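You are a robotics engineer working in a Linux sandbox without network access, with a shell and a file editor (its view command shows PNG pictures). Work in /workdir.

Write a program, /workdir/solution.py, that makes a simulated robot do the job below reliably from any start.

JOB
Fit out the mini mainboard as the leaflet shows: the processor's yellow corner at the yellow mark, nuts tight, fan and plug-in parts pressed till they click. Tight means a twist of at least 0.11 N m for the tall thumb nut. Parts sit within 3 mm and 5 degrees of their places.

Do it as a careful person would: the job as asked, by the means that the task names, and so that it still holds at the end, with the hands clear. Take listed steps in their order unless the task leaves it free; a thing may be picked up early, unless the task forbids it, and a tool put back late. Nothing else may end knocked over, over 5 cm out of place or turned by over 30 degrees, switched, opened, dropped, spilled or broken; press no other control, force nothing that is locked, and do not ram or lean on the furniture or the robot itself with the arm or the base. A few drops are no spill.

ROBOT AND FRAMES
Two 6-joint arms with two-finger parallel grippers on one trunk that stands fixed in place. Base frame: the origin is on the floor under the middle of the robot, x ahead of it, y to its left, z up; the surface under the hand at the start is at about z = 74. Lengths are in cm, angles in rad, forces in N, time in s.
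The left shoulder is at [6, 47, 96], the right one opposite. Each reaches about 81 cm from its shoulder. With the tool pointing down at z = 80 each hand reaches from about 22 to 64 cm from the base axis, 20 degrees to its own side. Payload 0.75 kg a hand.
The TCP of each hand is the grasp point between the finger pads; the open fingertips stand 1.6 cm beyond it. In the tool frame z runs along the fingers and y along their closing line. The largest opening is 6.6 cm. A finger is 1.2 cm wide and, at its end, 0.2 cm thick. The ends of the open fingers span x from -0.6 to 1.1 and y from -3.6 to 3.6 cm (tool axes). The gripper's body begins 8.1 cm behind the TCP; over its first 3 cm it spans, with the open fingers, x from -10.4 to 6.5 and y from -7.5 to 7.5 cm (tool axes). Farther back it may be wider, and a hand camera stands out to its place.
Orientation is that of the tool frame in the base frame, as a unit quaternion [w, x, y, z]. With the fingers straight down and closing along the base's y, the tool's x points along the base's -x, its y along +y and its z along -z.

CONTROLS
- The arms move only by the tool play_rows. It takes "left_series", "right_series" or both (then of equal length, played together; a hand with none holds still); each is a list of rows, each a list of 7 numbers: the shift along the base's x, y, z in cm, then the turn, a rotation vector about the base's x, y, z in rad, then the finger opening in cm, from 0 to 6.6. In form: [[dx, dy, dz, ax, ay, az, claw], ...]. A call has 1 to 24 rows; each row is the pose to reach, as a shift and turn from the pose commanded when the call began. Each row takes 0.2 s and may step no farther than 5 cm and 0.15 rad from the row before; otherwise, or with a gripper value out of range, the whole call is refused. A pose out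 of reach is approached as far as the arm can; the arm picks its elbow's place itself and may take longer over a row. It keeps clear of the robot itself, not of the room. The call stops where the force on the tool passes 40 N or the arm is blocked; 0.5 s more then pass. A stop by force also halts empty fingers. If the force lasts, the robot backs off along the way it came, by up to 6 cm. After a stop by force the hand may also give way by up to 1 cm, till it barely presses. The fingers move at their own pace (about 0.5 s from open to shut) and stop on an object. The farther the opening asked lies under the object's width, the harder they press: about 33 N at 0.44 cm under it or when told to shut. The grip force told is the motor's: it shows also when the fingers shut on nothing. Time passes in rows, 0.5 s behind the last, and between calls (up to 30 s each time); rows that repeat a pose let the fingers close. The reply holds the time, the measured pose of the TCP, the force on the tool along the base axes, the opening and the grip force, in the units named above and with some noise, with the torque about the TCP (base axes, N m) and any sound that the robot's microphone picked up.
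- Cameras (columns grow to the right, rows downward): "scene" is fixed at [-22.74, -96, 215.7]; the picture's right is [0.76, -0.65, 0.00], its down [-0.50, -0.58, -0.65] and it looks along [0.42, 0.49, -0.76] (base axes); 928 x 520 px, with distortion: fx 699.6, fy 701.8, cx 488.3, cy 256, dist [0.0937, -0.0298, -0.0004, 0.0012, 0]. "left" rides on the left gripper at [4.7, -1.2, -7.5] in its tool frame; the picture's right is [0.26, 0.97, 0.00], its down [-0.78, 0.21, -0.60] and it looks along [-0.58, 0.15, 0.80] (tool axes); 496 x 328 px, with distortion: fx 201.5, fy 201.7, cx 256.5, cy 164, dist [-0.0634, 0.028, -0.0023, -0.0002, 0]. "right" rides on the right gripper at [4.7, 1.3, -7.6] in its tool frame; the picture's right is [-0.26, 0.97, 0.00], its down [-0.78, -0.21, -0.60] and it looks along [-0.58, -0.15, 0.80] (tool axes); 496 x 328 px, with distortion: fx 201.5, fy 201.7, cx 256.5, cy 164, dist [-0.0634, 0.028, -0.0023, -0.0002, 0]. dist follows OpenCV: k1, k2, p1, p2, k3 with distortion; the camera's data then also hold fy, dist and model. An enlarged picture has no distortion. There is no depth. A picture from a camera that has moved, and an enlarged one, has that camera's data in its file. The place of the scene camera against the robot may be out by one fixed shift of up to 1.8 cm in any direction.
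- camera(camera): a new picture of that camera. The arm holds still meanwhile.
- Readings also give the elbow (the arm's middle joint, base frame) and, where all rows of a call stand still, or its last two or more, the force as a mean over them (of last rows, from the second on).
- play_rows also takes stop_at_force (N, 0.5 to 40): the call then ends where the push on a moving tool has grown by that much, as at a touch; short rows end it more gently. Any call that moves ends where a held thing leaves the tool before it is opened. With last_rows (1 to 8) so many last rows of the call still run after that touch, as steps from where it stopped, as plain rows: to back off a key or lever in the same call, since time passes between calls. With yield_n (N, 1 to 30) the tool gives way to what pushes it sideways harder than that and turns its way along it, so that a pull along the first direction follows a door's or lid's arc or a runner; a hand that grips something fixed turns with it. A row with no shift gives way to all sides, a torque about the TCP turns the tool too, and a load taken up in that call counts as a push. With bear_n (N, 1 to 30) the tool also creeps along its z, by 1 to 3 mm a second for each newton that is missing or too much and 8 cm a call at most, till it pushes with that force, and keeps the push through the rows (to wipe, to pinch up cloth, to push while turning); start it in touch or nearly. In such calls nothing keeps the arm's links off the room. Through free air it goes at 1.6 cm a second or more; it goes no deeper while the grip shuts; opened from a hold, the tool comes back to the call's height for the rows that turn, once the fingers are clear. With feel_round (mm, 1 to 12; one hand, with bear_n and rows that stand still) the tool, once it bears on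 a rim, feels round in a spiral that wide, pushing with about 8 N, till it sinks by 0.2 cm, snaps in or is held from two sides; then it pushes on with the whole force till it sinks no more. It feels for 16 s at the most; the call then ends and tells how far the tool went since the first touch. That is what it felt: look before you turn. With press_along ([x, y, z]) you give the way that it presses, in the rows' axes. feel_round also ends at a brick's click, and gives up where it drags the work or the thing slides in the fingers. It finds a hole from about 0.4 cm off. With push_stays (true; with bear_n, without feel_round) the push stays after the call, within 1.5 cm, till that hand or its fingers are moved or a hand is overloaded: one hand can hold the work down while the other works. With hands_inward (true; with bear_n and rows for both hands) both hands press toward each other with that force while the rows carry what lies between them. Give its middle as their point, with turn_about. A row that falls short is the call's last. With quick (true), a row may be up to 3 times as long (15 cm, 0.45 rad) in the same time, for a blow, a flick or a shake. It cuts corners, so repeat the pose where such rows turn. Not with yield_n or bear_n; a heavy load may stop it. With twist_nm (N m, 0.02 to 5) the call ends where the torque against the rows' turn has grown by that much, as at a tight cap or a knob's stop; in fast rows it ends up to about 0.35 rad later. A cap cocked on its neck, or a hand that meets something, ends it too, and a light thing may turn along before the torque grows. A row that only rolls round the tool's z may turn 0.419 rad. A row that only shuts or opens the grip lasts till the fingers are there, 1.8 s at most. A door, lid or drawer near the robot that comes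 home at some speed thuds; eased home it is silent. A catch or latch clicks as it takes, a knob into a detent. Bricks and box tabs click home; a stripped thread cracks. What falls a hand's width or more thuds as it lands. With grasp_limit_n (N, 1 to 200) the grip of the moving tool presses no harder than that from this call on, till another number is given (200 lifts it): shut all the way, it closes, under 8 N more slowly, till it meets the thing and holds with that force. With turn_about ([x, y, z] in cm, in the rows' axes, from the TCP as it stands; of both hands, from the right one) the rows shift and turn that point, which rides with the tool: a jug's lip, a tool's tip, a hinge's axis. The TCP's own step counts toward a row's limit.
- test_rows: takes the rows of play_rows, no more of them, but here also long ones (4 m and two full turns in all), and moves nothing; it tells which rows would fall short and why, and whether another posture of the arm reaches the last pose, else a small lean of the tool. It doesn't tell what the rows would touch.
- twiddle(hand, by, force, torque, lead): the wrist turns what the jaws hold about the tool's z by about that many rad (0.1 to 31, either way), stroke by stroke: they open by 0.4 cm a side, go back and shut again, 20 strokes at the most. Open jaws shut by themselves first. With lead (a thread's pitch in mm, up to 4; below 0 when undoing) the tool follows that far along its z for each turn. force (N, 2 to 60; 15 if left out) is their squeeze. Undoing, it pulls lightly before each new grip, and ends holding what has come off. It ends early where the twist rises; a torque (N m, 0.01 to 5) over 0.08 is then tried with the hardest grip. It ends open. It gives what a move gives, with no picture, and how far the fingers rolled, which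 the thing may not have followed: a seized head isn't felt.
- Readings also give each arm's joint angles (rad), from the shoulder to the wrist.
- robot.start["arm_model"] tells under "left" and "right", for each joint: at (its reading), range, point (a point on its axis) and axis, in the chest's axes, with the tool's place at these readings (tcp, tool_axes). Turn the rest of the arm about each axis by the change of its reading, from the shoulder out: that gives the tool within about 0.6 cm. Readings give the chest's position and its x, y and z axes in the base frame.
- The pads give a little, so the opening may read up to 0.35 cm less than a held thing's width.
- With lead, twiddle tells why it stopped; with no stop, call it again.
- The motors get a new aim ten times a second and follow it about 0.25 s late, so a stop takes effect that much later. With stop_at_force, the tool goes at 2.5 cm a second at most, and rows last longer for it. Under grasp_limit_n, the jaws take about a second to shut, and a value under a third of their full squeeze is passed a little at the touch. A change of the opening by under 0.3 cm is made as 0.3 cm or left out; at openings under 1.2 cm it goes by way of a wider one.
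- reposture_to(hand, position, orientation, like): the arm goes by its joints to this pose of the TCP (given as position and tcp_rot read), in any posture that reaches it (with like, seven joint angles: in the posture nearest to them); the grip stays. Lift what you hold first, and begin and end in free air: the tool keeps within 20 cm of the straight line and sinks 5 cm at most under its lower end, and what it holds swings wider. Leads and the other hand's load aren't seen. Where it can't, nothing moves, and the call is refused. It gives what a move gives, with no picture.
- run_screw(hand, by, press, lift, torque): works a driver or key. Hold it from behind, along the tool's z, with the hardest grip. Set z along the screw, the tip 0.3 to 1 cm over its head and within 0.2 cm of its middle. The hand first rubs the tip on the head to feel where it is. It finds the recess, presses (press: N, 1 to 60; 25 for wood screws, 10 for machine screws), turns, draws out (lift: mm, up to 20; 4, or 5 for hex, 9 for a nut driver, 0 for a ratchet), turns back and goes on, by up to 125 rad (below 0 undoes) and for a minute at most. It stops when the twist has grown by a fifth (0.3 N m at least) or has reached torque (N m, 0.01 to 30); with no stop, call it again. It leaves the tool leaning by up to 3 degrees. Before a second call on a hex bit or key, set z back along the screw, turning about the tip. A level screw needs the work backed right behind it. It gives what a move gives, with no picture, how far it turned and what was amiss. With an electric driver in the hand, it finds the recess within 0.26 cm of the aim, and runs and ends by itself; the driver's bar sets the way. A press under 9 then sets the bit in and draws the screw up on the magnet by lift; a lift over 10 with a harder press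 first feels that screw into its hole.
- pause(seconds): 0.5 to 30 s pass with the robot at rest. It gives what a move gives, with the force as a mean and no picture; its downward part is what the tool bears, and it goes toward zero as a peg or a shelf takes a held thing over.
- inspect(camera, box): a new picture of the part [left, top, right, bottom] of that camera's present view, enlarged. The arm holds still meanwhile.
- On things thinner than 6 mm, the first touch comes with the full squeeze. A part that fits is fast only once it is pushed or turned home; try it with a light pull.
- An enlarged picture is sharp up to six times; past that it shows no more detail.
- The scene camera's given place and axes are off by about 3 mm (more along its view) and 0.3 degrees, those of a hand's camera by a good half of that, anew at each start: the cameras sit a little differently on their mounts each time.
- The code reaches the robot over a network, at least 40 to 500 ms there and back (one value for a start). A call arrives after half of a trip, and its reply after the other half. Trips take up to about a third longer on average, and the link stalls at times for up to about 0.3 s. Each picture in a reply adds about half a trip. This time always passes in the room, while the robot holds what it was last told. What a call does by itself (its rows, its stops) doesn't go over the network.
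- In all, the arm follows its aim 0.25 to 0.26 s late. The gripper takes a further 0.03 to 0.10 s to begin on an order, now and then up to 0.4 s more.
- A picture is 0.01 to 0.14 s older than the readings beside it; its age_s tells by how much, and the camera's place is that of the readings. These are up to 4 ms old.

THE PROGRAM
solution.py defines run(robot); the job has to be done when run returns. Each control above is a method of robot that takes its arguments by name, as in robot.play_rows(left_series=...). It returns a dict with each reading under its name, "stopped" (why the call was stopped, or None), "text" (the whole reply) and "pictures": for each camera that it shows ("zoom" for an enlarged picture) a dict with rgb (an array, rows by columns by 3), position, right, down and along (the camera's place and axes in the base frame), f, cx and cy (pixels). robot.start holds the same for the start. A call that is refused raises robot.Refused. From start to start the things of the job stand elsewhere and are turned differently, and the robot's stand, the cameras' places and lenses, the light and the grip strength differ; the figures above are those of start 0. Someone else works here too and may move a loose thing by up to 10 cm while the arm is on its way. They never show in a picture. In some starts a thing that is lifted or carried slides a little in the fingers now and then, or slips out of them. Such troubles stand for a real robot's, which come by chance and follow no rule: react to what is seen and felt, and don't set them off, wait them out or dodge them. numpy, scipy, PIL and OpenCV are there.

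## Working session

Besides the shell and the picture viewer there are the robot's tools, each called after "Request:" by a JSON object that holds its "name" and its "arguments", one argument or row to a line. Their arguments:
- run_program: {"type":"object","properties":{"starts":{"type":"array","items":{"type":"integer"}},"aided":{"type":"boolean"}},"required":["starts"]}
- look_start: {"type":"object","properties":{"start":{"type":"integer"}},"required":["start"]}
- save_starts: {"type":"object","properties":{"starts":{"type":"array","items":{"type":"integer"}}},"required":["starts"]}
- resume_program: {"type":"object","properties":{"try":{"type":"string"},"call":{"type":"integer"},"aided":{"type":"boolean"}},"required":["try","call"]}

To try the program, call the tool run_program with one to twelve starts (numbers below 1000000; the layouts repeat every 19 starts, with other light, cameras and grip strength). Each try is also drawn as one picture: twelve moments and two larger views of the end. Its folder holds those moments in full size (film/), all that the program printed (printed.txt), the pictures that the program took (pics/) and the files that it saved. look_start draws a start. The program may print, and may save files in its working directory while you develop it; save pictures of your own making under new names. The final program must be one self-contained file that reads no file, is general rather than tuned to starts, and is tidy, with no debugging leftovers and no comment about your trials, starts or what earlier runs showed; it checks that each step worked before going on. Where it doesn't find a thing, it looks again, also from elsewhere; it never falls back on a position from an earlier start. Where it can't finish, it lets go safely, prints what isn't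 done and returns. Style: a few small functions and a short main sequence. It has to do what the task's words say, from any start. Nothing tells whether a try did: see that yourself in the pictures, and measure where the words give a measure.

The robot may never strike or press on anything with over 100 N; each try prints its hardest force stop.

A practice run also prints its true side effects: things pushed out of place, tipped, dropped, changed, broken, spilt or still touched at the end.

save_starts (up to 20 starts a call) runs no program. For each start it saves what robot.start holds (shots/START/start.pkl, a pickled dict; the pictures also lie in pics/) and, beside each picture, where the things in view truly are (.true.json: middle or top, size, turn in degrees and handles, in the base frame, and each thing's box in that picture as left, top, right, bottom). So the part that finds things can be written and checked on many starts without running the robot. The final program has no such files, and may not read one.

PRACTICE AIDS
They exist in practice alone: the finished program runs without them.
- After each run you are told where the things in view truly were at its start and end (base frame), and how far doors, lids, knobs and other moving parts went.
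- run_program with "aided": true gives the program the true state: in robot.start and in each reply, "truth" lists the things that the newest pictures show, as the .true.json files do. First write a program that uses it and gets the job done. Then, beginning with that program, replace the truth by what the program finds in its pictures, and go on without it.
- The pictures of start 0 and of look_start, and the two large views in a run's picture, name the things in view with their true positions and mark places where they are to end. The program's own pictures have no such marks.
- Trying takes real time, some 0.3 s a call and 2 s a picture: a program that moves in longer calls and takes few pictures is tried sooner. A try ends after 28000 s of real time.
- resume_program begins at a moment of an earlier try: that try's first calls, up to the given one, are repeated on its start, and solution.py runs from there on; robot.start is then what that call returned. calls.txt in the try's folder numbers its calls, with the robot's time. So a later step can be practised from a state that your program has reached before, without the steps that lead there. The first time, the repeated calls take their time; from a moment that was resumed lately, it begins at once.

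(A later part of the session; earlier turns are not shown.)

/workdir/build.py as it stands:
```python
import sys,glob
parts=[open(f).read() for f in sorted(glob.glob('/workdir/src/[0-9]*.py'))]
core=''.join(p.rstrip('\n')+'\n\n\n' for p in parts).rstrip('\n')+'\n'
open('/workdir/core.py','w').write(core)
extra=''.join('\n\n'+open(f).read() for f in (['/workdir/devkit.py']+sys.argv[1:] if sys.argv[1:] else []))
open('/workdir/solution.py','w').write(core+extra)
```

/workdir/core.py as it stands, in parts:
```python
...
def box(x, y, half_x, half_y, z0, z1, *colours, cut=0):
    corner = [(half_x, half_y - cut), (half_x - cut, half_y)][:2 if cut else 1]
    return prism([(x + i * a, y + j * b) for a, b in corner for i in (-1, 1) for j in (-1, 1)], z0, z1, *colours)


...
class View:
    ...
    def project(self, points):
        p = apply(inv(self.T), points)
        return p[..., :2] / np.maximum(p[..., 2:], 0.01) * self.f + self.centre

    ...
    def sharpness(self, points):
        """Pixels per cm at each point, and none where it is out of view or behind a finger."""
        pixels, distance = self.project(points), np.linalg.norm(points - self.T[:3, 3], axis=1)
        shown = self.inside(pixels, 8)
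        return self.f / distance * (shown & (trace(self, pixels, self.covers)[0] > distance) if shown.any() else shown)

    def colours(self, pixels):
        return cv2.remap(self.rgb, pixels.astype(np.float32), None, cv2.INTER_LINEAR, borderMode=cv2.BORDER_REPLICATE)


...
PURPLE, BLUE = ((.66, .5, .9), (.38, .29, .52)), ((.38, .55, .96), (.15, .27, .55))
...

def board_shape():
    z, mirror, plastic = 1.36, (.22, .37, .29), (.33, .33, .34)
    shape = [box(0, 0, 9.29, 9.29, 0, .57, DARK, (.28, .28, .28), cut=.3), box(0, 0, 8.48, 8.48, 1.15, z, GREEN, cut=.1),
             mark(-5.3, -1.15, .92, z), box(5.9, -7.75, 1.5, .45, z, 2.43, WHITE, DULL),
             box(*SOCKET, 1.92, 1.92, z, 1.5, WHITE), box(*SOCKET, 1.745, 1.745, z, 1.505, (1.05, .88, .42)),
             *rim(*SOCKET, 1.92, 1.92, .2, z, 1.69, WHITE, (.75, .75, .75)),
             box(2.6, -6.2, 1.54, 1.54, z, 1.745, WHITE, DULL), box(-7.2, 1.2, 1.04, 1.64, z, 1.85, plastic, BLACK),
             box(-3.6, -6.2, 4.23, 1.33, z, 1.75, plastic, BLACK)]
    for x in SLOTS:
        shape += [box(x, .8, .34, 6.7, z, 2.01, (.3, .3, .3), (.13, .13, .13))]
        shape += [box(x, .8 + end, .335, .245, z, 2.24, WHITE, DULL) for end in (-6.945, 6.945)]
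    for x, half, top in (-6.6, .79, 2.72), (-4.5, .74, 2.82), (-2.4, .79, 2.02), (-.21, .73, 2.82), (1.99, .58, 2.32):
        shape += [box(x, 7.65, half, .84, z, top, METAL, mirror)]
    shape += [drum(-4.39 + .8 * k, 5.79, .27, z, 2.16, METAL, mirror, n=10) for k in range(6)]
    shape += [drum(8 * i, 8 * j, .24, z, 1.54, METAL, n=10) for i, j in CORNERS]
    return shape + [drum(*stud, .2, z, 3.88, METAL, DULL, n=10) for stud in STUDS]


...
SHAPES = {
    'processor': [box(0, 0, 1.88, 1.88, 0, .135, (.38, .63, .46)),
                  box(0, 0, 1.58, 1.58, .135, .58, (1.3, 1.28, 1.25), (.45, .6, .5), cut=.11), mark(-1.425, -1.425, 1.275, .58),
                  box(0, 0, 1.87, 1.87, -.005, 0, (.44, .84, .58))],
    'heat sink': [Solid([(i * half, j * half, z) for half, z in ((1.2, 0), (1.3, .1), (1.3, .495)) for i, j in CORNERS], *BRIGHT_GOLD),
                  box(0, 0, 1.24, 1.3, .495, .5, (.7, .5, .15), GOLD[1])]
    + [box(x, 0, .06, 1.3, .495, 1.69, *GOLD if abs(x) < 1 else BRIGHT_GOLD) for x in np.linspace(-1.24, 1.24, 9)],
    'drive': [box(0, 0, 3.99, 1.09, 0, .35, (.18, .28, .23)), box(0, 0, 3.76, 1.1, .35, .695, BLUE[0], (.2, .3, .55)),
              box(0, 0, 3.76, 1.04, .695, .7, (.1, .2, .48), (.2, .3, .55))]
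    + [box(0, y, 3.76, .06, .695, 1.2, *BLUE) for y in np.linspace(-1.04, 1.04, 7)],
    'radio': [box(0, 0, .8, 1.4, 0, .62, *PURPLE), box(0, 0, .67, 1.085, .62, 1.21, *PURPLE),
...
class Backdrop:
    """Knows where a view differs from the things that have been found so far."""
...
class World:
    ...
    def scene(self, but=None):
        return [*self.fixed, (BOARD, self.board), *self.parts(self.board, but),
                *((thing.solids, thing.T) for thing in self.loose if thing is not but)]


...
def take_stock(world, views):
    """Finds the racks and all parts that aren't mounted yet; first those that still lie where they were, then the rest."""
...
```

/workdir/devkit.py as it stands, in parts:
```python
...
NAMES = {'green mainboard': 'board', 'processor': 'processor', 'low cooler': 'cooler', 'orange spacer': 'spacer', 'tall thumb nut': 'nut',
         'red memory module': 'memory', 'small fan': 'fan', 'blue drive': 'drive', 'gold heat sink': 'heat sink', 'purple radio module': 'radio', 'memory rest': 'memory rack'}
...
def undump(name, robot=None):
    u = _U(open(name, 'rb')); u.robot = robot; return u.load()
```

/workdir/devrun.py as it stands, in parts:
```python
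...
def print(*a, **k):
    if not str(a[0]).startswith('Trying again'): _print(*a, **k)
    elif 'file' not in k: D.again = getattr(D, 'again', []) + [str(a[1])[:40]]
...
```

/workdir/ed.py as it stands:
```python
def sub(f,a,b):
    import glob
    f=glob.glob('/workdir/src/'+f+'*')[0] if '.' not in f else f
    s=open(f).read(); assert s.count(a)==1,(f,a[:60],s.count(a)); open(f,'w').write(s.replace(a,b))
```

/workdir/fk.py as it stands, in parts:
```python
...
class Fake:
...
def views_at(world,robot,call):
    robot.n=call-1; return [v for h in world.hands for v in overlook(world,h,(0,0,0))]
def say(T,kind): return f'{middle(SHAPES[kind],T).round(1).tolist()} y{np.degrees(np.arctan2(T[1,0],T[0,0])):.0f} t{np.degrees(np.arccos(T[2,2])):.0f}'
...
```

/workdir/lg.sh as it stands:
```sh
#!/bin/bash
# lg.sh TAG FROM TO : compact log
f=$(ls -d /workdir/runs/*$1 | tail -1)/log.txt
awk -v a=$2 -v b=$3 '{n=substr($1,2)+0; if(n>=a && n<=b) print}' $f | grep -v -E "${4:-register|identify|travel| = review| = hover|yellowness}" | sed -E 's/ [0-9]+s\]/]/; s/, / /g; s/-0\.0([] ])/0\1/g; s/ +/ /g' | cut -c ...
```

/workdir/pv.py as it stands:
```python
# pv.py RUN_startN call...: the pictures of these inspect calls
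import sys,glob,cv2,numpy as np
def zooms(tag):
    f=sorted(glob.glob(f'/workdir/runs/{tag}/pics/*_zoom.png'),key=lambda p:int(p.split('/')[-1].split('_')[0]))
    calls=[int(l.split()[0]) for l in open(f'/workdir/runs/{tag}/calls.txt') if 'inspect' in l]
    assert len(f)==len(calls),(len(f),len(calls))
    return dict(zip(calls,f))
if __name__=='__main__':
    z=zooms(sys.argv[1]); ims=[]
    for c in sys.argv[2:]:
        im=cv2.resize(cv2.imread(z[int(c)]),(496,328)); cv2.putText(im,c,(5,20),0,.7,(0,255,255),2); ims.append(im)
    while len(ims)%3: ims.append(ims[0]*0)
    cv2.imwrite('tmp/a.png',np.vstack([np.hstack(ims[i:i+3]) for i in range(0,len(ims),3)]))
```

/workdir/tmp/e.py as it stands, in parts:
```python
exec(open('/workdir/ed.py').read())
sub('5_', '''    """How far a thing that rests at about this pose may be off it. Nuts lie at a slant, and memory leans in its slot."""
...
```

View /workdir/tmp/a.png

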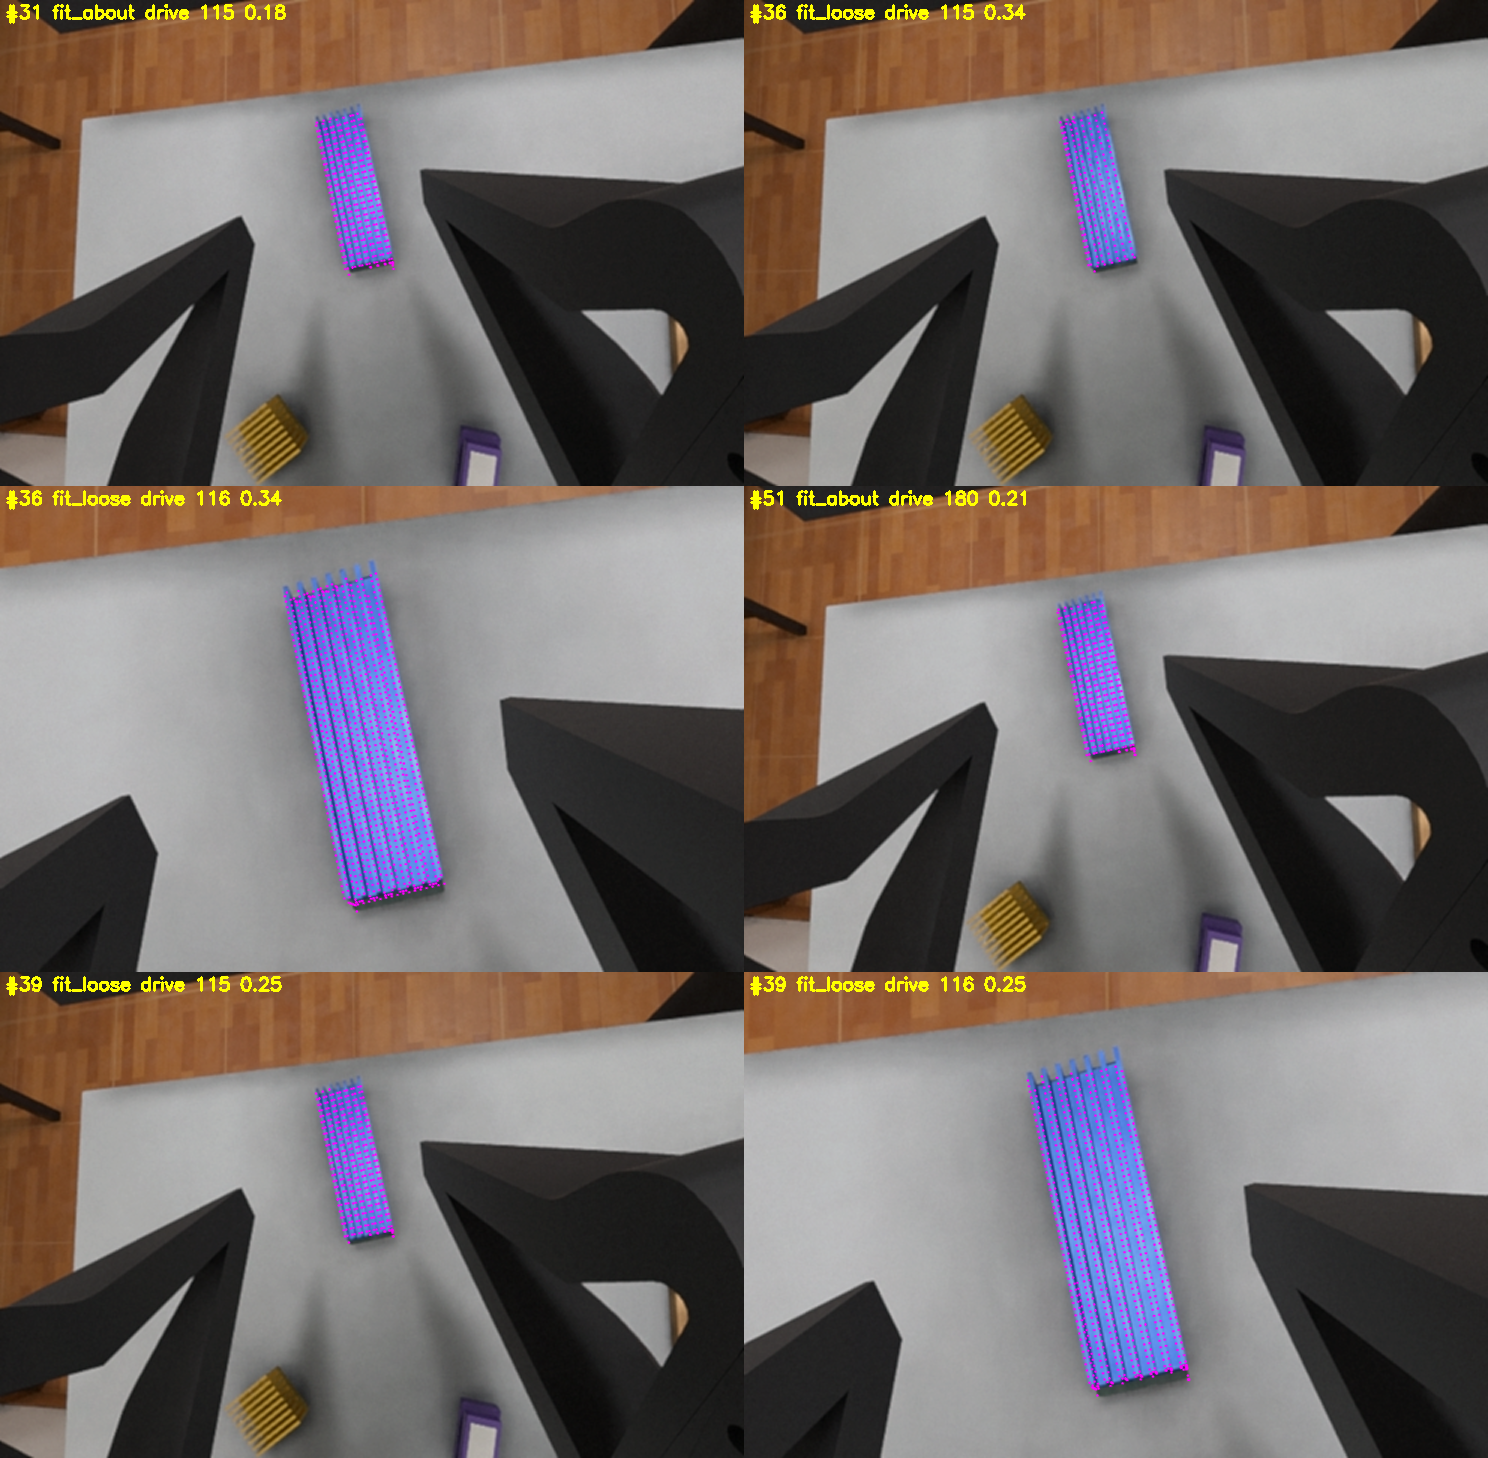

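```bash
cd /workdir; cat src/8_plan.py
```

```text
Hold = namedtuple('Hold', 'frame width half_across half_high leans cost rough', defaults=(0, False))
Part = namedtuple('Part', 'fold holds rim inside free rest clicks')
LEANS, ALL_ROUND = np.linspace(-.96, .96, 13), np.linspace(-np.pi, np.pi, 40, endpoint=False)


def hold(yaw, width, low, high, half_across=9., leans=LEANS, along=0):
    """A band on two opposite faces of a part within which the fingertips may lie."""
    frame = pose(turn=Z * yaw) @ pose((along, 0, (low + high) / 2))
    return Hold(frame, width, half_across, (high - low) / 2, leans, .15 * abs(along))


def square_holds(width, low, high):
    return [hold(0, width, low, high), hold(np.pi / 2, width, low, high)]


DRIVE_HOLDS = [*(hold(0, 2.2, .55, 1.2, along=along) for along in (0, 2)),  # the skew holds reach farther
               *(Hold(pose((along, 0, .8), X * .26), 2.38, 9, .3, LEANS, 1, True) for along in (-2, 0, 2))]
NUT_HOLDS = [hold(0, 1.97, 1.95, 3.45, .7, ALL_ROUND), Hold(pose(Z * 1.65, X * np.pi / 2), 3.3, .55, .5, [0]),
             *(Hold(pose(Z * 2.6, X * skew), 2.3, .7, .75, np.pi / 2 + LEANS[[1, 2, 3, -4, -3, -2]], .5, True) for skew in (-.42, .42))]
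MEMORY_HOLDS = [hold(np.pi / 2, .68, 1.9, 3.2, along=along)._replace(rough=along > 1) for along in (0, 1, 2.5, 4)]
PARTS = {  # heights over the seat: a miss lands at `rim`, a hit gets below `inside`, is let go at `free` and stays below `rest`
    'processor': Part(1, square_holds(3.16, .28, .58), .19, .1, 0, .04, False),
    'heat sink': Part(2, square_holds(2.6, .55, 1.69), .25, .19, 0, .17, True),
    'drive': Part(2, DRIVE_HOLDS, .25, .19, 0, .17, True),
    'radio': Part(2, [hold(0, 2.8, .35, .6), hold(np.pi / 2, 1.6, .35, .6)], .25, .19, 0, .17, True),
    'spacer': Part(24, [hold(0, 1.23, .3, 1.2, .55, ALL_ROUND)], 2.6, 2.3, 1.5, .1, False),
    'cooler': Part(2, square_holds(5.48, 1.7, 2.79), 1.4, 1.1, .2, .1, False),
    'nut': Part(24, NUT_HOLDS, 1.24, 1.05, .65, .8, False),
    'fan': Part(4, [hold(0, 5, .45, 1.2)], .23, .18, 0, .17, True),
    'memory': Part(2, MEMORY_HOLDS, .51, .3, 0, .17, False)}
CUBE = [pose(turn=turn) for turn in Rotation.create_group('O').as_matrix()]
PLAY = .9  # how much wider than a part the fingers open
NUT_OPENING, PITCH = 3.1, .07


def grasp(hold, lean, flip=0):
    """The tool's pose in a part's frame, with the fingertips as deep in the hold as they may go."""
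    c, s = abs(np.cos(lean)) + 1e-9, abs(np.sin(lean)) + 1e-9
    depth = min((hold.half_across - c / 2) / s, (hold.half_high - s / 2) / c)
    return hold.frame @ upright((0, 0, 0), 0, lean) @ pose(Z * (depth - TIP), Z * flip) @ inv(FINGERS)


def box_holds(solids, T, aside):
    """Rough holds on the upright faces of a part, however it lies. A long one is taken so far `aside` of its middle."""
    core, holds = solids[:16], []
    for turn in sorted(CUBE, key=lambda turn: -(T @ turn)[2, 2])[:4]:
        length, width, height = np.ptp(corners(core, inv(turn)), axis=0)
        band, along = min(height - .1, 1.4), min(length / 2 - 1.4, aside) * (length > 6)
        frame = pose(middle(core)) @ turn @ pose((along, 0, (height - band) / 2))
        holds += [Hold(frame, width, 9, band / 2, LEANS, 0, True)] * bool(width < 5.6)
    return holds


def grasps_in(holds):
    return [(np.array([grasp(hold, lean, flip) for lean in hold.leans for flip in (0, np.pi)]), hold) for hold in holds]


def listed(grasps):
    """The tool poses of all grasps in one array, and the hold of each."""
    return np.concatenate([poses for poses, _ in grasps]), [hold for poses, hold in grasps for _ in poses]


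def gripper_points(opening):
    """Points on the gripper in the tool frame, each with the number of the margin that it should keep."""
    depths = TIP - np.array([0, .4, .9, 1.5, 2.2, 3, 4, 5.1, 6, 6.8])
    half, inner, outer = (np.interp(-depths, -FINGER_LEVELS[:, 0], FINGER_LEVELS[:, k]) for k in (1, 2, 3))
    fingers = [np.c_[u * half, side * (y + opening / 2), depths]
               for u in np.linspace(-1, 1, 5) for y in (inner, outer) for side in (-1, 1)]
    body = [grid(*(np.linspace(a, b, int((b - a) / 2.6) + 2) for a, b in zip(*solid.corners[[0, -1]]))).reshape(-1, 3)
            for solid in GRIPPER]
    points = np.vstack([apply(FINGERS, np.vstack(fingers)), *body])
    return points, 1 + (points[:, 2] < -1) + (points[:, 2] < -5.5)


def strain(hand, poses):
    """How awkward each tool pose is for the arm; infinite where it is out of reach."""
    q = np.array([hand.joints(shifted(poses, Z * up)) for up in (0, 5)])
    within = ((q > (-2.5, -1.5, .33, -2.4, .25, -2.9)) & (q < (2.5, 1.215, 2.9, 2.4, 2.05, 2.9))).all((0, 2))
    stretch = np.interp(q[0, :, 1] + max(hand.offsets[1], 0), (.8, 1.05, 1.25), (0, .12, 1))
    stretch += np.interp(q[0, :, 1], (1.16, 1.215), (0, 2)) + np.interp(q[..., 2].min(0), (.33, .38, .6, .9), (2.5, 1, .3, 0))
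    cost = np.where(within, stretch + .05 * q[0, :, 3] ** 2 + .01 * q[0, :, 5] ** 2, np.inf)
    near, outer = within & (poses[:, 0, 3] < 42), corners([*GRIPPER, *finger_shape(3)[2:]])
    for T in poses[near], forward(hand.side, q[0, near]):
        points = outer @ T[:, :3, :3].transpose(0, 2, 1) + T[:, None, :3, 3]
        cost[near] += np.maximum(np.minimum(PLATFORM_EDGE - points[..., 0], PLATFORM_TOP - points[..., 2]).max(1) + .5, 0)
    return cost


def crowding(relief, poses, opening):
    """How near the gripper comes to things in each tool pose; infinite where it would be well within them."""
    points, margins = gripper_points(opening)
    within, near = relief.depth(poses, points, 0), relief.depth(poses, points, margins)
    return np.where(within < 1, np.clip(near, 0, 1) + 8 * np.maximum(within, 0), np.inf)


def intrusion(hand, T, opening):
    """How much too near the other gripper comes to this hand's, if it has pose T in this one's frame."""
    points, margins = gripper_points(opening)
    gaps = [(apply(T, points) @ solid.planes[:, :3].T + solid.planes[:, 3]).max(1) for solid in finger_shape(hand.width) + GRIPPER]
    return max((Relief.MARGINS[margins] + .5 - np.min(gaps, 0)).max(), 0)


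def tilt(poses):
    return np.arccos(np.clip(-poses[..., 2, 2], -1, 1))


def costs(hands, relief, poses, opening, care, skew=.4):
    """The cost of each tool pose for each hand. `care` weighs a leaning tool; `skew` limits the slope of its closing line."""
    total = np.full((len(hands), len(poses)), np.inf)
    some = np.flatnonzero((tilt(poses) < 1) & (np.abs(poses[:, 2, 1]) < skew))
    total[:, some] = [strain(hand, poses[some]) for hand in hands]
    some = np.flatnonzero(np.isfinite(total).any(0))
    total[:, some] += care[some] * tilt(poses[some]) ** 2 + 4 * poses[some, 2, 1] ** 2 + crowding(relief, poses[some], opening)
    return total


def free_places(world, relief, step):
    """Poses on clear spots of the bench in which a part can be put down to be taken anew."""
    solids, fold = step.solids, PARTS[step.kind].fold
    rests = np.array([*turns(24 // fold, fold) @ resting(solids), *turns(12)[:12 * (fold > 4)] @ resting(solids, SIDE)])
    radius = np.linalg.norm(corners(solids, rests[-1])[:, :2], axis=1).max()
    spots = apply(world.table, grid(np.arange(radius + 2, 32, 1.5), np.arange(-42, 42, 1.5), [0]).reshape(-1, 3))
    places = np.array([shifted(rests, spot) for spot in spots])
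    clear = relief.depth(places.reshape(-1, 4, 4), cloud(solids, .4), 3).reshape(len(spots), -1) < 1.45
    remoteness = np.linalg.norm((spots - [33, 0, TABLE]) * (1.5, 1, 0), axis=1) - 12 * clear.mean(1) + 999 * ~clear.any(1)
    chosen = []
    for _ in range(10):
        nearest = remoteness.argmin()
        chosen += list(places[nearest, clear[nearest]])
        remoteness[np.linalg.norm(spots - spots[nearest], axis=1) < 6] = np.inf
    return chosen


class Route:
    """The cheapest way to bring a part to its seat: by one grasp, or by several with stops between them.

    A rough hold leads to a stop only. Stops are on the bench, but memory, which would fall over there, stops in its slot."""

    def __init__(self, world, step):
        part = PARTS[step.kind]
        self.world, self.round = world, part.fold > 4
        self.relief, self.twins, self.grasps = Relief(world.scene()), turns(part.fold), grasps_in(part.holds)
        seat = shifted(levelled(world.board, TABLE) @ step.T, Z * part.free)
        stops, toll = ([seat], 1.7) if step.kind == 'memory' else (free_places(world, self.relief, step), .7)
        self.places = np.array([seat, *stops])
        self.is_seat = np.arange(len(self.places)) == 0
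        cost = self.rate(self.relief, self.places, self.grasps, self.is_seat).min(2)
        self.after_place = np.where(self.is_seat, 0, np.inf)
        for _ in range(4):
            self.after_grasp = (cost + self.after_place[:, None]).min(1)
            self.after_place[1:] = (cost + self.after_grasp[:, None]).min((0, 2))[1:] + toll

    def rate(self, relief, places, grasps, is_seat):
        """Costs by hand, place, twin of the part's pose there, and grasp."""
        rated, skew = [], .4 if self.round else .75
        for poses, hold in grasps:
            tools = places[:, None, None] @ self.twins[:, None] @ poses
            seated = np.repeat(is_seat, tools[0].size // 16)
            cost = costs(self.world.hands, relief, tools.reshape(-1, 4, 4), hold.width + PLAY, 1 + seated, skew) + hold.cost
            cost[:, seated & hold.rough] = np.inf
            rated.append(cost.reshape(-1, *tools.shape[:3]))
        return np.concatenate(rated, -1)

    def whim(self, shape):
        """Extra costs that make the choice a different one after each setback."""
        return np.random.default_rng(self.world.setbacks).uniform(0, .15 * self.world.setbacks, shape)

    def onward(self, grasps):
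        """By hand and grasp, the cost of the rest of the way."""
        return (self.rate(self.relief, self.places, grasps, self.is_seat).min(2) + self.after_place[:, None]).min(1)

    def take(self, thing, inertia=1):
        """The cost, the hand, the tool's pose in the part's frame and the hold of the best grasp on a loose part."""
        relief = Relief(self.world.scene(thing), min(TABLE, corners(thing.solids, thing.T)[:, 2].min()))
        grasps, onward = self.grasps, self.after_grasp
        if thing.T[2, 2] < .7 and not self.round:
            grasps = grasps_in(box_holds(thing.solids, thing.T, 3.5))
            onward = np.minimum(self.onward(grasps), 4 + np.minimum(onward.min(1)[::-1, None], 5))
        poses, holds = listed(grasps)
        tools = self.twins[:, None] @ poses
        cost = self.rate(relief, thing.T[None], grasps, [False])[:, 0] + onward[:, None]
        cost += [.1 * inertia * np.minimum(angle(hand.pose, thing.T @ tools) * 8, 2) for hand in self.world.hands]
        cost += self.whim(cost.shape[::2])[:, None] + sum(.5 * (angle(T, thing.T @ tools) < .45) for T in self.world.failed_grasps)
        hand, twin, number = np.unravel_index(cost.argmin(), cost.shape)
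        return cost.min(), self.world.hands[hand], tools[twin, number], holds[number]

    def put(self, hand, anew):
        """Whether the held part is to go to its seat now, and the pose in which it is best let go, if there is any."""
        cost = self.rate(self.relief, self.places, [(inv(hand.held.T)[None], hand.held.hold)], self.is_seat)
        cost = cost[self.world.hands.index(hand), ..., 0] + self.after_place[:, None]
        cost[1:] += self.whim((len(cost) - 1, 1)) - 9 * anew
        if np.isinf(cost.min()):
            return False, None
        place, twin = np.unravel_index(cost.argmin(), cost.shape)
        return np.allclose(self.places[place], self.places[0]), self.places[place] @ self.twins[twin]

    def meeting(self, giver):
        """For a part that changes hands in the air: the giver's pose, the taker's pose in its frame, and the taker's hold."""
        taker, thing = self.world.other(giver), giver.held
        grasps = self.grasps if thing.kind == 'memory' else grasps_in(box_holds(thing.solids, np.eye(4), 0))
        poses, holds = listed(grasps)
        tools = (thing.T @ self.twins[:, None] @ poses).reshape(-1, 4, 4)
        holds, cost = holds * len(self.twins), np.tile(self.onward(grasps)[self.world.hands.index(taker)], len(self.twins))
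        cost = np.minimum(cost, 9) + [10 * intrusion(giver, tool, hold.width + 2 * PLAY) for tool, hold in zip(tools, holds)]
        few = np.argsort(cost)[:30]
        gives = np.array([pose(apply(self.world.table, (9, 0, 20)), R) for R in Rotation.random(3000, CHANCE).as_matrix()])
        cost = cost[few] + self.in_the_air(giver, gives)[:, None]
        possible = np.isfinite(cost)
        cost[possible] += self.in_the_air(taker, (gives[:, None] @ tools[few])[possible])
        if np.isinf(cost.min()):
            raise Setback(f"the {thing.kind} can't change hands")
        give, take = np.unravel_index(cost.argmin(), cost.shape)
        return gives[give], tools[few[take]], holds[few[take]]

    def in_the_air(self, hand, poses):
        """The cost of each pose for meeting the other hand. The wrist has to stay high, also where the hand draws back."""
        cost = np.where((poses[:, 1, 2] * hand.sign < -.4) & (poses[:, 2, 2] < .3), 3 * strain(hand, poses), np.inf)
        some = np.isfinite(cost)
        cost[some] += 5 * crowding(self.relief, shifted(poses[some] @ pose(-Z * 7), -Z * 3), OPEN)
        return cost


def best_press(world, step):
    """The hand and the tool's pose, in the part's frame, with which the shut fingers press on the middle of its top."""
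    tools, top = [], corners(step.solids)[:, 2].max()
    for yaw in np.arange(8) * np.pi / 4:
        for lean in LEANS[1:-1]:
            T = upright((0, 0, 0), yaw, lean)
            tools.append(shifted(T, Z * top - apply(T, np.array([.5 * np.sign(round(lean, 2)), 0, TIP]))) @ inv(FINGERS))
    poses = world.board @ step.T @ np.array(tools)
    cost = costs(world.hands, Relief(world.scene(step)), poses, 0, np.full(len(poses), 2))
    cost += [.1 * angle(hand.pose, poses) for hand in world.hands]
    hand, number = np.unravel_index(cost.argmin(), cost.shape)
    if np.isinf(cost.min()):
        raise Setback(f"the {step.kind} can't be pressed")
    return world.hands[hand], tools[number]


def best_stroke(world, step):
    """The hand and the row of tool poses, in the nut's frame, that turn it farthest with the least lean."""
    relief, tries = Relief(world.scene(step)), []
    for lean in np.linspace(-.8, .8, 17):
        tools = turns(48)[::-1] @ grasp(hold(0, 0, 2.55, 3.3), lean)
        poses = world.board @ step.T @ tools
        for hand, cost in zip(world.hands, costs(world.hands, relief, poses, NUT_OPENING, np.zeros(len(poses)))):
            q = hand.joints(poses)
            smooth = (cost < .9) & (np.roll(cost, -1) < .9) & (np.abs(np.roll(q, -1, 0) - q).max(1) < .35)
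            lengths = [np.argmin([*np.roll(smooth, -first), False]) for first in range(len(poses))]
            row = (np.argmax(lengths) + np.arange(max(lengths) + 1)) % len(poses)
            if len(row) > 4:
                tries.append(((hand, tools[row]), min(len(row), 23) / 22 - abs(lean) - .05 * (lean < 0) - .6 * cost[row].mean()))
    if not tries:
        raise Setback("the nut can't be turned")
    return best(tries)[0]
```

```bash
cd /workdir; cat fk.py; ls runs/070_start2 | head -20; ./lg.sh 070_start2 100 250 "register|travel|yellowness|fit#" | cut -c1-100 | head -40
```

```text
# offline replay of tidy tries: a fake robot that hands out the stored pictures
import sys,json,pickle,os,time,glob
exec(open('/workdir/core.py').read())
exec(open('/workdir/devkit.py').read())
from pv import zooms
class Fake:
    class Refused(Exception): pass
    def __init__(s,tag):
        s.start=pickle.load(open(f"/workdir/shots/{tag.split('start')[1]}/start.pkl",'rb')); s.z=zooms(tag); s.n=0; s.reply={k:v for k,v in s.start.items() if k!='pictures'}
    def put(s,side,T):
        x,y,z,w=Rotation.from_matrix(T[:3,:3]).as_quat(); s.reply[side+'_position']=T[:3,3].tolist(); s.reply[side+'_tcp_rot']=[w,x,y,z]
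    def play_rows(s,**k):
        for h in s.hands:
            if h.side+'_series' in k:
                r=k[h.side+'_series'][-1]; s.put(h.side,pose(h.aim[:3,3]+r[:3],Rotation.from_rotvec(r[3:6]).as_matrix()@h.aim[:3,:3])); s.reply[h.side+'_width']=r[6]
        return dict(s.reply)
    def reposture_to(s,hand,position,orientation,like):
        s.reply[hand+'_position']=position; s.reply[hand+'_tcp_rot']=orientation; return dict(s.reply)
    def inspect(s,camera,box):
        s.n=min(c for c in s.z if c>s.n); p=json.load(open(s.z[s.n][:-3]+'json')); p['rgb']=cv2.imread(s.z[s.n])[...,::-1].copy(); return {'pictures':{'zoom':p}}
def begin(tag):
    robot=Fake(tag); path=f'/workdir/tmp/w_{tag}.pkl'
    if os.path.exists(path):
        world=undump(path); robot.hands=world.hands
        for h in world.hands: h.robot=robot
        return world,robot
    world=World(robot); robot.hands=world.hands; prepare(world); survey(world)
    for h in world.hands: h.robot=None
    dump(world,path); return begin(tag)
def views_at(world,robot,call):
    robot.n=call-1; return [v for h in world.hands for v in overlook(world,h,(0,0,0))]
def say(T,kind): return f'{middle(SHAPES[kind],T).round(1).tolist()} y{np.degrees(np.arctan2(T[1,0],T[0,0])):.0f} t{np.degrees(np.arccos(T[2,2])):.0f}'
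if __name__=='__main__':
    from multiprocessing import Pool
    def one(tag):
        w,r=begin(tag); print(tag,say(w.board,'board'),[(t.kind,say(t.T,t.kind)) for t in w.loose if t.kind in('memory','memory rack','nut','processor')],flush=True)
    Pool(2).map(one,sys.argv[1:],1)
calls.txt
ck0.pkl
ck131.pkl
ck370.pkl
film
film.png
log.txt
pics
printed.txt
rec.pkl
solution.py
[112] stock memory<47.74 -11.06 74.63 y90 t0> memory<47.75 -6.83 74.60 y90 t0> peg rack<61.35 -14.37
[112] fetch drive
[112] hover drive
[115] grip right 5.2 -> 5.17 0.1
[115] review right drive
[117] = review 
[117] = hover (right drive <-1.40 0.00 1.88 y-0 t42>)
[118] grip right 3.9 -> 3.85 0.2
[120] settle right <44.81 -23.42 77.31 y-2 t43> 0.200 -> [0.112 0.176 0.179]
[121] straddle right <44.80 -23.42 75.89 y-2 t43> 0.311
[124] settle right <44.80 -23.42 75.89 y-2 t43> 0.090 -> [-0.092 -0.082 -0.089]
[125] grip right 0 -> 2.09 33.4
[126] = fetch right
[128] DROP [-0.91 0.07 -0.41 81.45]
[129] grip right 6.6 -> 6.58 0.0
[131] ====== fit_part drive cpu 48 13:57:35
[131] survey 
[158] grip right 1.2 -> 1.21 0.1
[184] stock memory<47.77 -11.07 74.63 y90 t1> memory<47.77 -6.82 74.60 y90 t0> peg rack<61.33 -14.38
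[184] fetch drive
[184] hover drive
[184] !! hover Setback no drive was found
[184] withdraw 
[185] push [0.0 0.0 0.0] moved [0.06 -0.01 0.1] read [0.4 0.9 1.0] 
[186] grip left 2.09 -> 2.09 0.0
[187] push [0.0 0.0 0.0] moved [-0.01 -0.06 -0.04] read [-1.3 -0.9 -0.9] 
[188] grip right 2.11 -> 2.11 0.1
[190] survey 
[191] grip left 1.2 -> 1.19 0.0
[218] grip right 1.2 -> 1.21 0.2
[244] stock memory<47.77 -11.08 74.63 y90 t1> memory<47.79 -6.81 74.59 y90 t0> peg rack<61.35 -14.38
[244] fetch drive
[244] hover drive
[244] !! hover Setback no drive was found
[244] withdraw 
[245] push [0.0 0.0 0.0] moved [0.05 0.0 -0.01] read [0.1 -0.2 0.9] 
[246] grip left 2.09 -> 2.09 0.1
[247] push [0.0 0.0 0.0] moved [-0.11 -0.01 -0.1] read [-1.2 0.3 -0.5] 
[248] grip right 2.11 -> 2.11 0.1
[250] survey 
```

```bash
cd /workdir; cat > t100.py <<'E'
exec(open('/workdir/fk.py').read().split("if __name__")[0])
from multiprocessing import Pool
import re
def load(tag):
    d=glob.glob(f'/workdir/runs/{tag}')[0]; cks=sorted(int(f.split('ck')[-1][:-4]) for f in glob.glob(d+'/ck*.pkl'))
    robot=Fake.__new__(Fake); robot.start=pickle.load(open(glob.glob('/workdir/shots/*/start.pkl')[0],'rb')); robot.z=zooms(tag); robot.reply={k:v for k,v in robot.start.items() if k!='pictures'}
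    w=undump(f'{d}/ck{cks[1]}.pkl'); robot.hands=w.hands
    for h in w.hands: h.robot=robot
    for t in w.loose+w.due: t.solids=SHAPES[t.kind]
    calls=[int(m) for m in re.findall(r'\[(\d+)[^\]]*\]\s+survey',open(d+'/log.txt').read())]
    r=undump(d+'/rec.pkl'); kind=w.due[0].kind
    t=[x for l in r['log'] if cks[1]<l[0]<cks[1]+55 for x in l[3].get('truth',[]) if NAMES.get(x['name'])==kind][-1]
    return w,robot,[c for c in calls if c>=cks[1]],kind,t
_find=find
def one(a):
    tag,k=a
    global find
    w,r,calls,kind,t=load(tag); notes=[]
    def find(b,k,*a):
        T,s=_find(b,k,*a)
        if k==kind: notes.append(f'{say(T,k) if s else None} {s:.2f}')
        return T,s
    v=views_at(w,r,calls[k]); t0=time.time(); take_stock(w,v)
    print(tag,calls[k],f'{time.time()-t0:.0f}s',notes,'true',t['centre'],t['yaw'],t['tilt'],flush=True)
if __name__=='__main__':
    if sys.argv[1]=='c':
        for s in (2,25,30):
            w,r,calls,kind,t=load(f'070_start{s}'); vs=views_at(w,r,calls[0]); p=np.array([[*t['centre'][:2],t['centre'][2]+(.6 if kind=='drive' else .85)]])
            for v in vs: Backdrop(v,w.scene())
            print(s,[v.colours(v.project(p)[None])[0,0].round(2).tolist() for v in vs if v.sharpness(p)[0]>8])
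    else: Pool(2).map(one,[(f'070_start{s}',k) for s in sys.argv[1].split(',') for k in range(int(sys.argv[2]))],1)
E
python3 t100.py c
```

```text
2 [[0.36000001430511475, 0.5899999737739563, 0.46000000834465027], [0.4000000059604645, 0.6299999952316284, 0.49000000953674316], [0.3799999952316284, 0.6000000238418579, 0.4699999988079071], [0.4099999964237213, 0.6399999856948853, 0.5], [0.4099999964237213, 0.6299999952316284, 0.5], [0.3400000035762787, 0.5799999833106995, 0.4399999976158142]]
25 [[0.33000001311302185, 0.5600000023841858, 0.4300000071525574], [0.3499999940395355, 0.5899999737739563, 0.44999998807907104], [0.3400000035762787, 0.5699999928474426, 0.4399999976158142], [0.3700000047683716, 0.6100000143051147, 0.4699999988079071], [0.33000001311302185, 0.5600000023841858, 0.4300000071525574], [0.33000001311302185, 0.5699999928474426, 0.4399999976158142], [0.3499999940395355, 0.6000000238418579, 0.46000000834465027]]
30 [[0.949999988079071, 0.7400000095367432, 0.25999999046325684], [0.9800000190734863, 0.7699999809265137, 0.27000001072883606], [1.0299999713897705, 0.8100000023841858, 0.2800000011920929], [1.0800000429153442, 0.8500000238418579, 0.2800000011920929], [1.190000057220459, 0.9399999976158142, 0.3199999928474426], [1.2400000095367432, 0.9900000095367432, 0.36000001430511475]]
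```

```bash
cd /workdir; python3 - <<'E'
exec(open('/workdir/ed.py').read())
sub('3_', """    + [box(0, y, 3.76, .06, .695, 1.2, *BLUE) for y in np.linspace(-1.04, 1.04, 7)],""",
"""    + [box(0, y, 3.76, .06, .695, 1.2, *BLUE) for y in np.linspace(-1.04, 1.04, 7)] + [underside(3.98, 1.08, (.37, .6, .46))],""")
sub('3_', """ for x in np.linspace(-1.24, 1.24, 9)],""", """ for x in np.linspace(-1.24, 1.24, 9)]
    + [underside(1.19, 1.19, (1.08, .85, .3))],""")
sub('3_', """box(0, 0, 1.87, 1.87, -.005, 0, (.44, .84, .58))""", """underside(1.87, 1.87, (.44, .84, .58))""")
sub('3_', """def board_shape():""", """def underside(half_x, half_y, colour):
    return box(0, 0, half_x, half_y, -.005, 0, colour)


def board_shape():""")
E
python3 build.py; time python3 t100.py 2,25,30 2
```

```text
070_start2 190 128s ['[48.0, 9.5, 75.9] y-16 t180 0.64', '[47.8, 9.4, 76.1] y167 t9 0.41'] true [47.7, 9.6, 76.4] -16.0 180
070_start2 131 146s ['[47.8, 9.7, 76.2] y163 t176 0.69', '[48.0, 9.5, 75.9] y-16 t180 0.62'] true [47.7, 9.6, 76.4] -16.0 180
070_start25 134 97s ['[54.7, -1.6, 75.1] y-90 t90 0.37', '[38.0, 6.0, 76.3] y-118 t163 0.67'] true [37.9, 5.9, 76.3] -113.0 171
070_start25 193 93s ['[68.8, 53.7, 75.2] y-7 t93 0.40', 'None 0.00'] true [37.9, 5.9, 76.3] -113.0 171
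070_start30 132 146s ['[45.7, -5.1, 76.2] y25 t0 0.65', '[45.4, -5.2, 76.2] y26 t0 0.64'] true [45.6, -5.6, 76.4] 112.0 172
070_start30 191 141s ['[45.2, -5.4, 76.4] y31 t14 0.61', '[45.8, -4.8, 75.7] y171 t102 0.59'] true [45.6, -5.6, 76.4] 112.0 172
real	6m36.295s
user	13m1.630s
sys	0m0.484s
```

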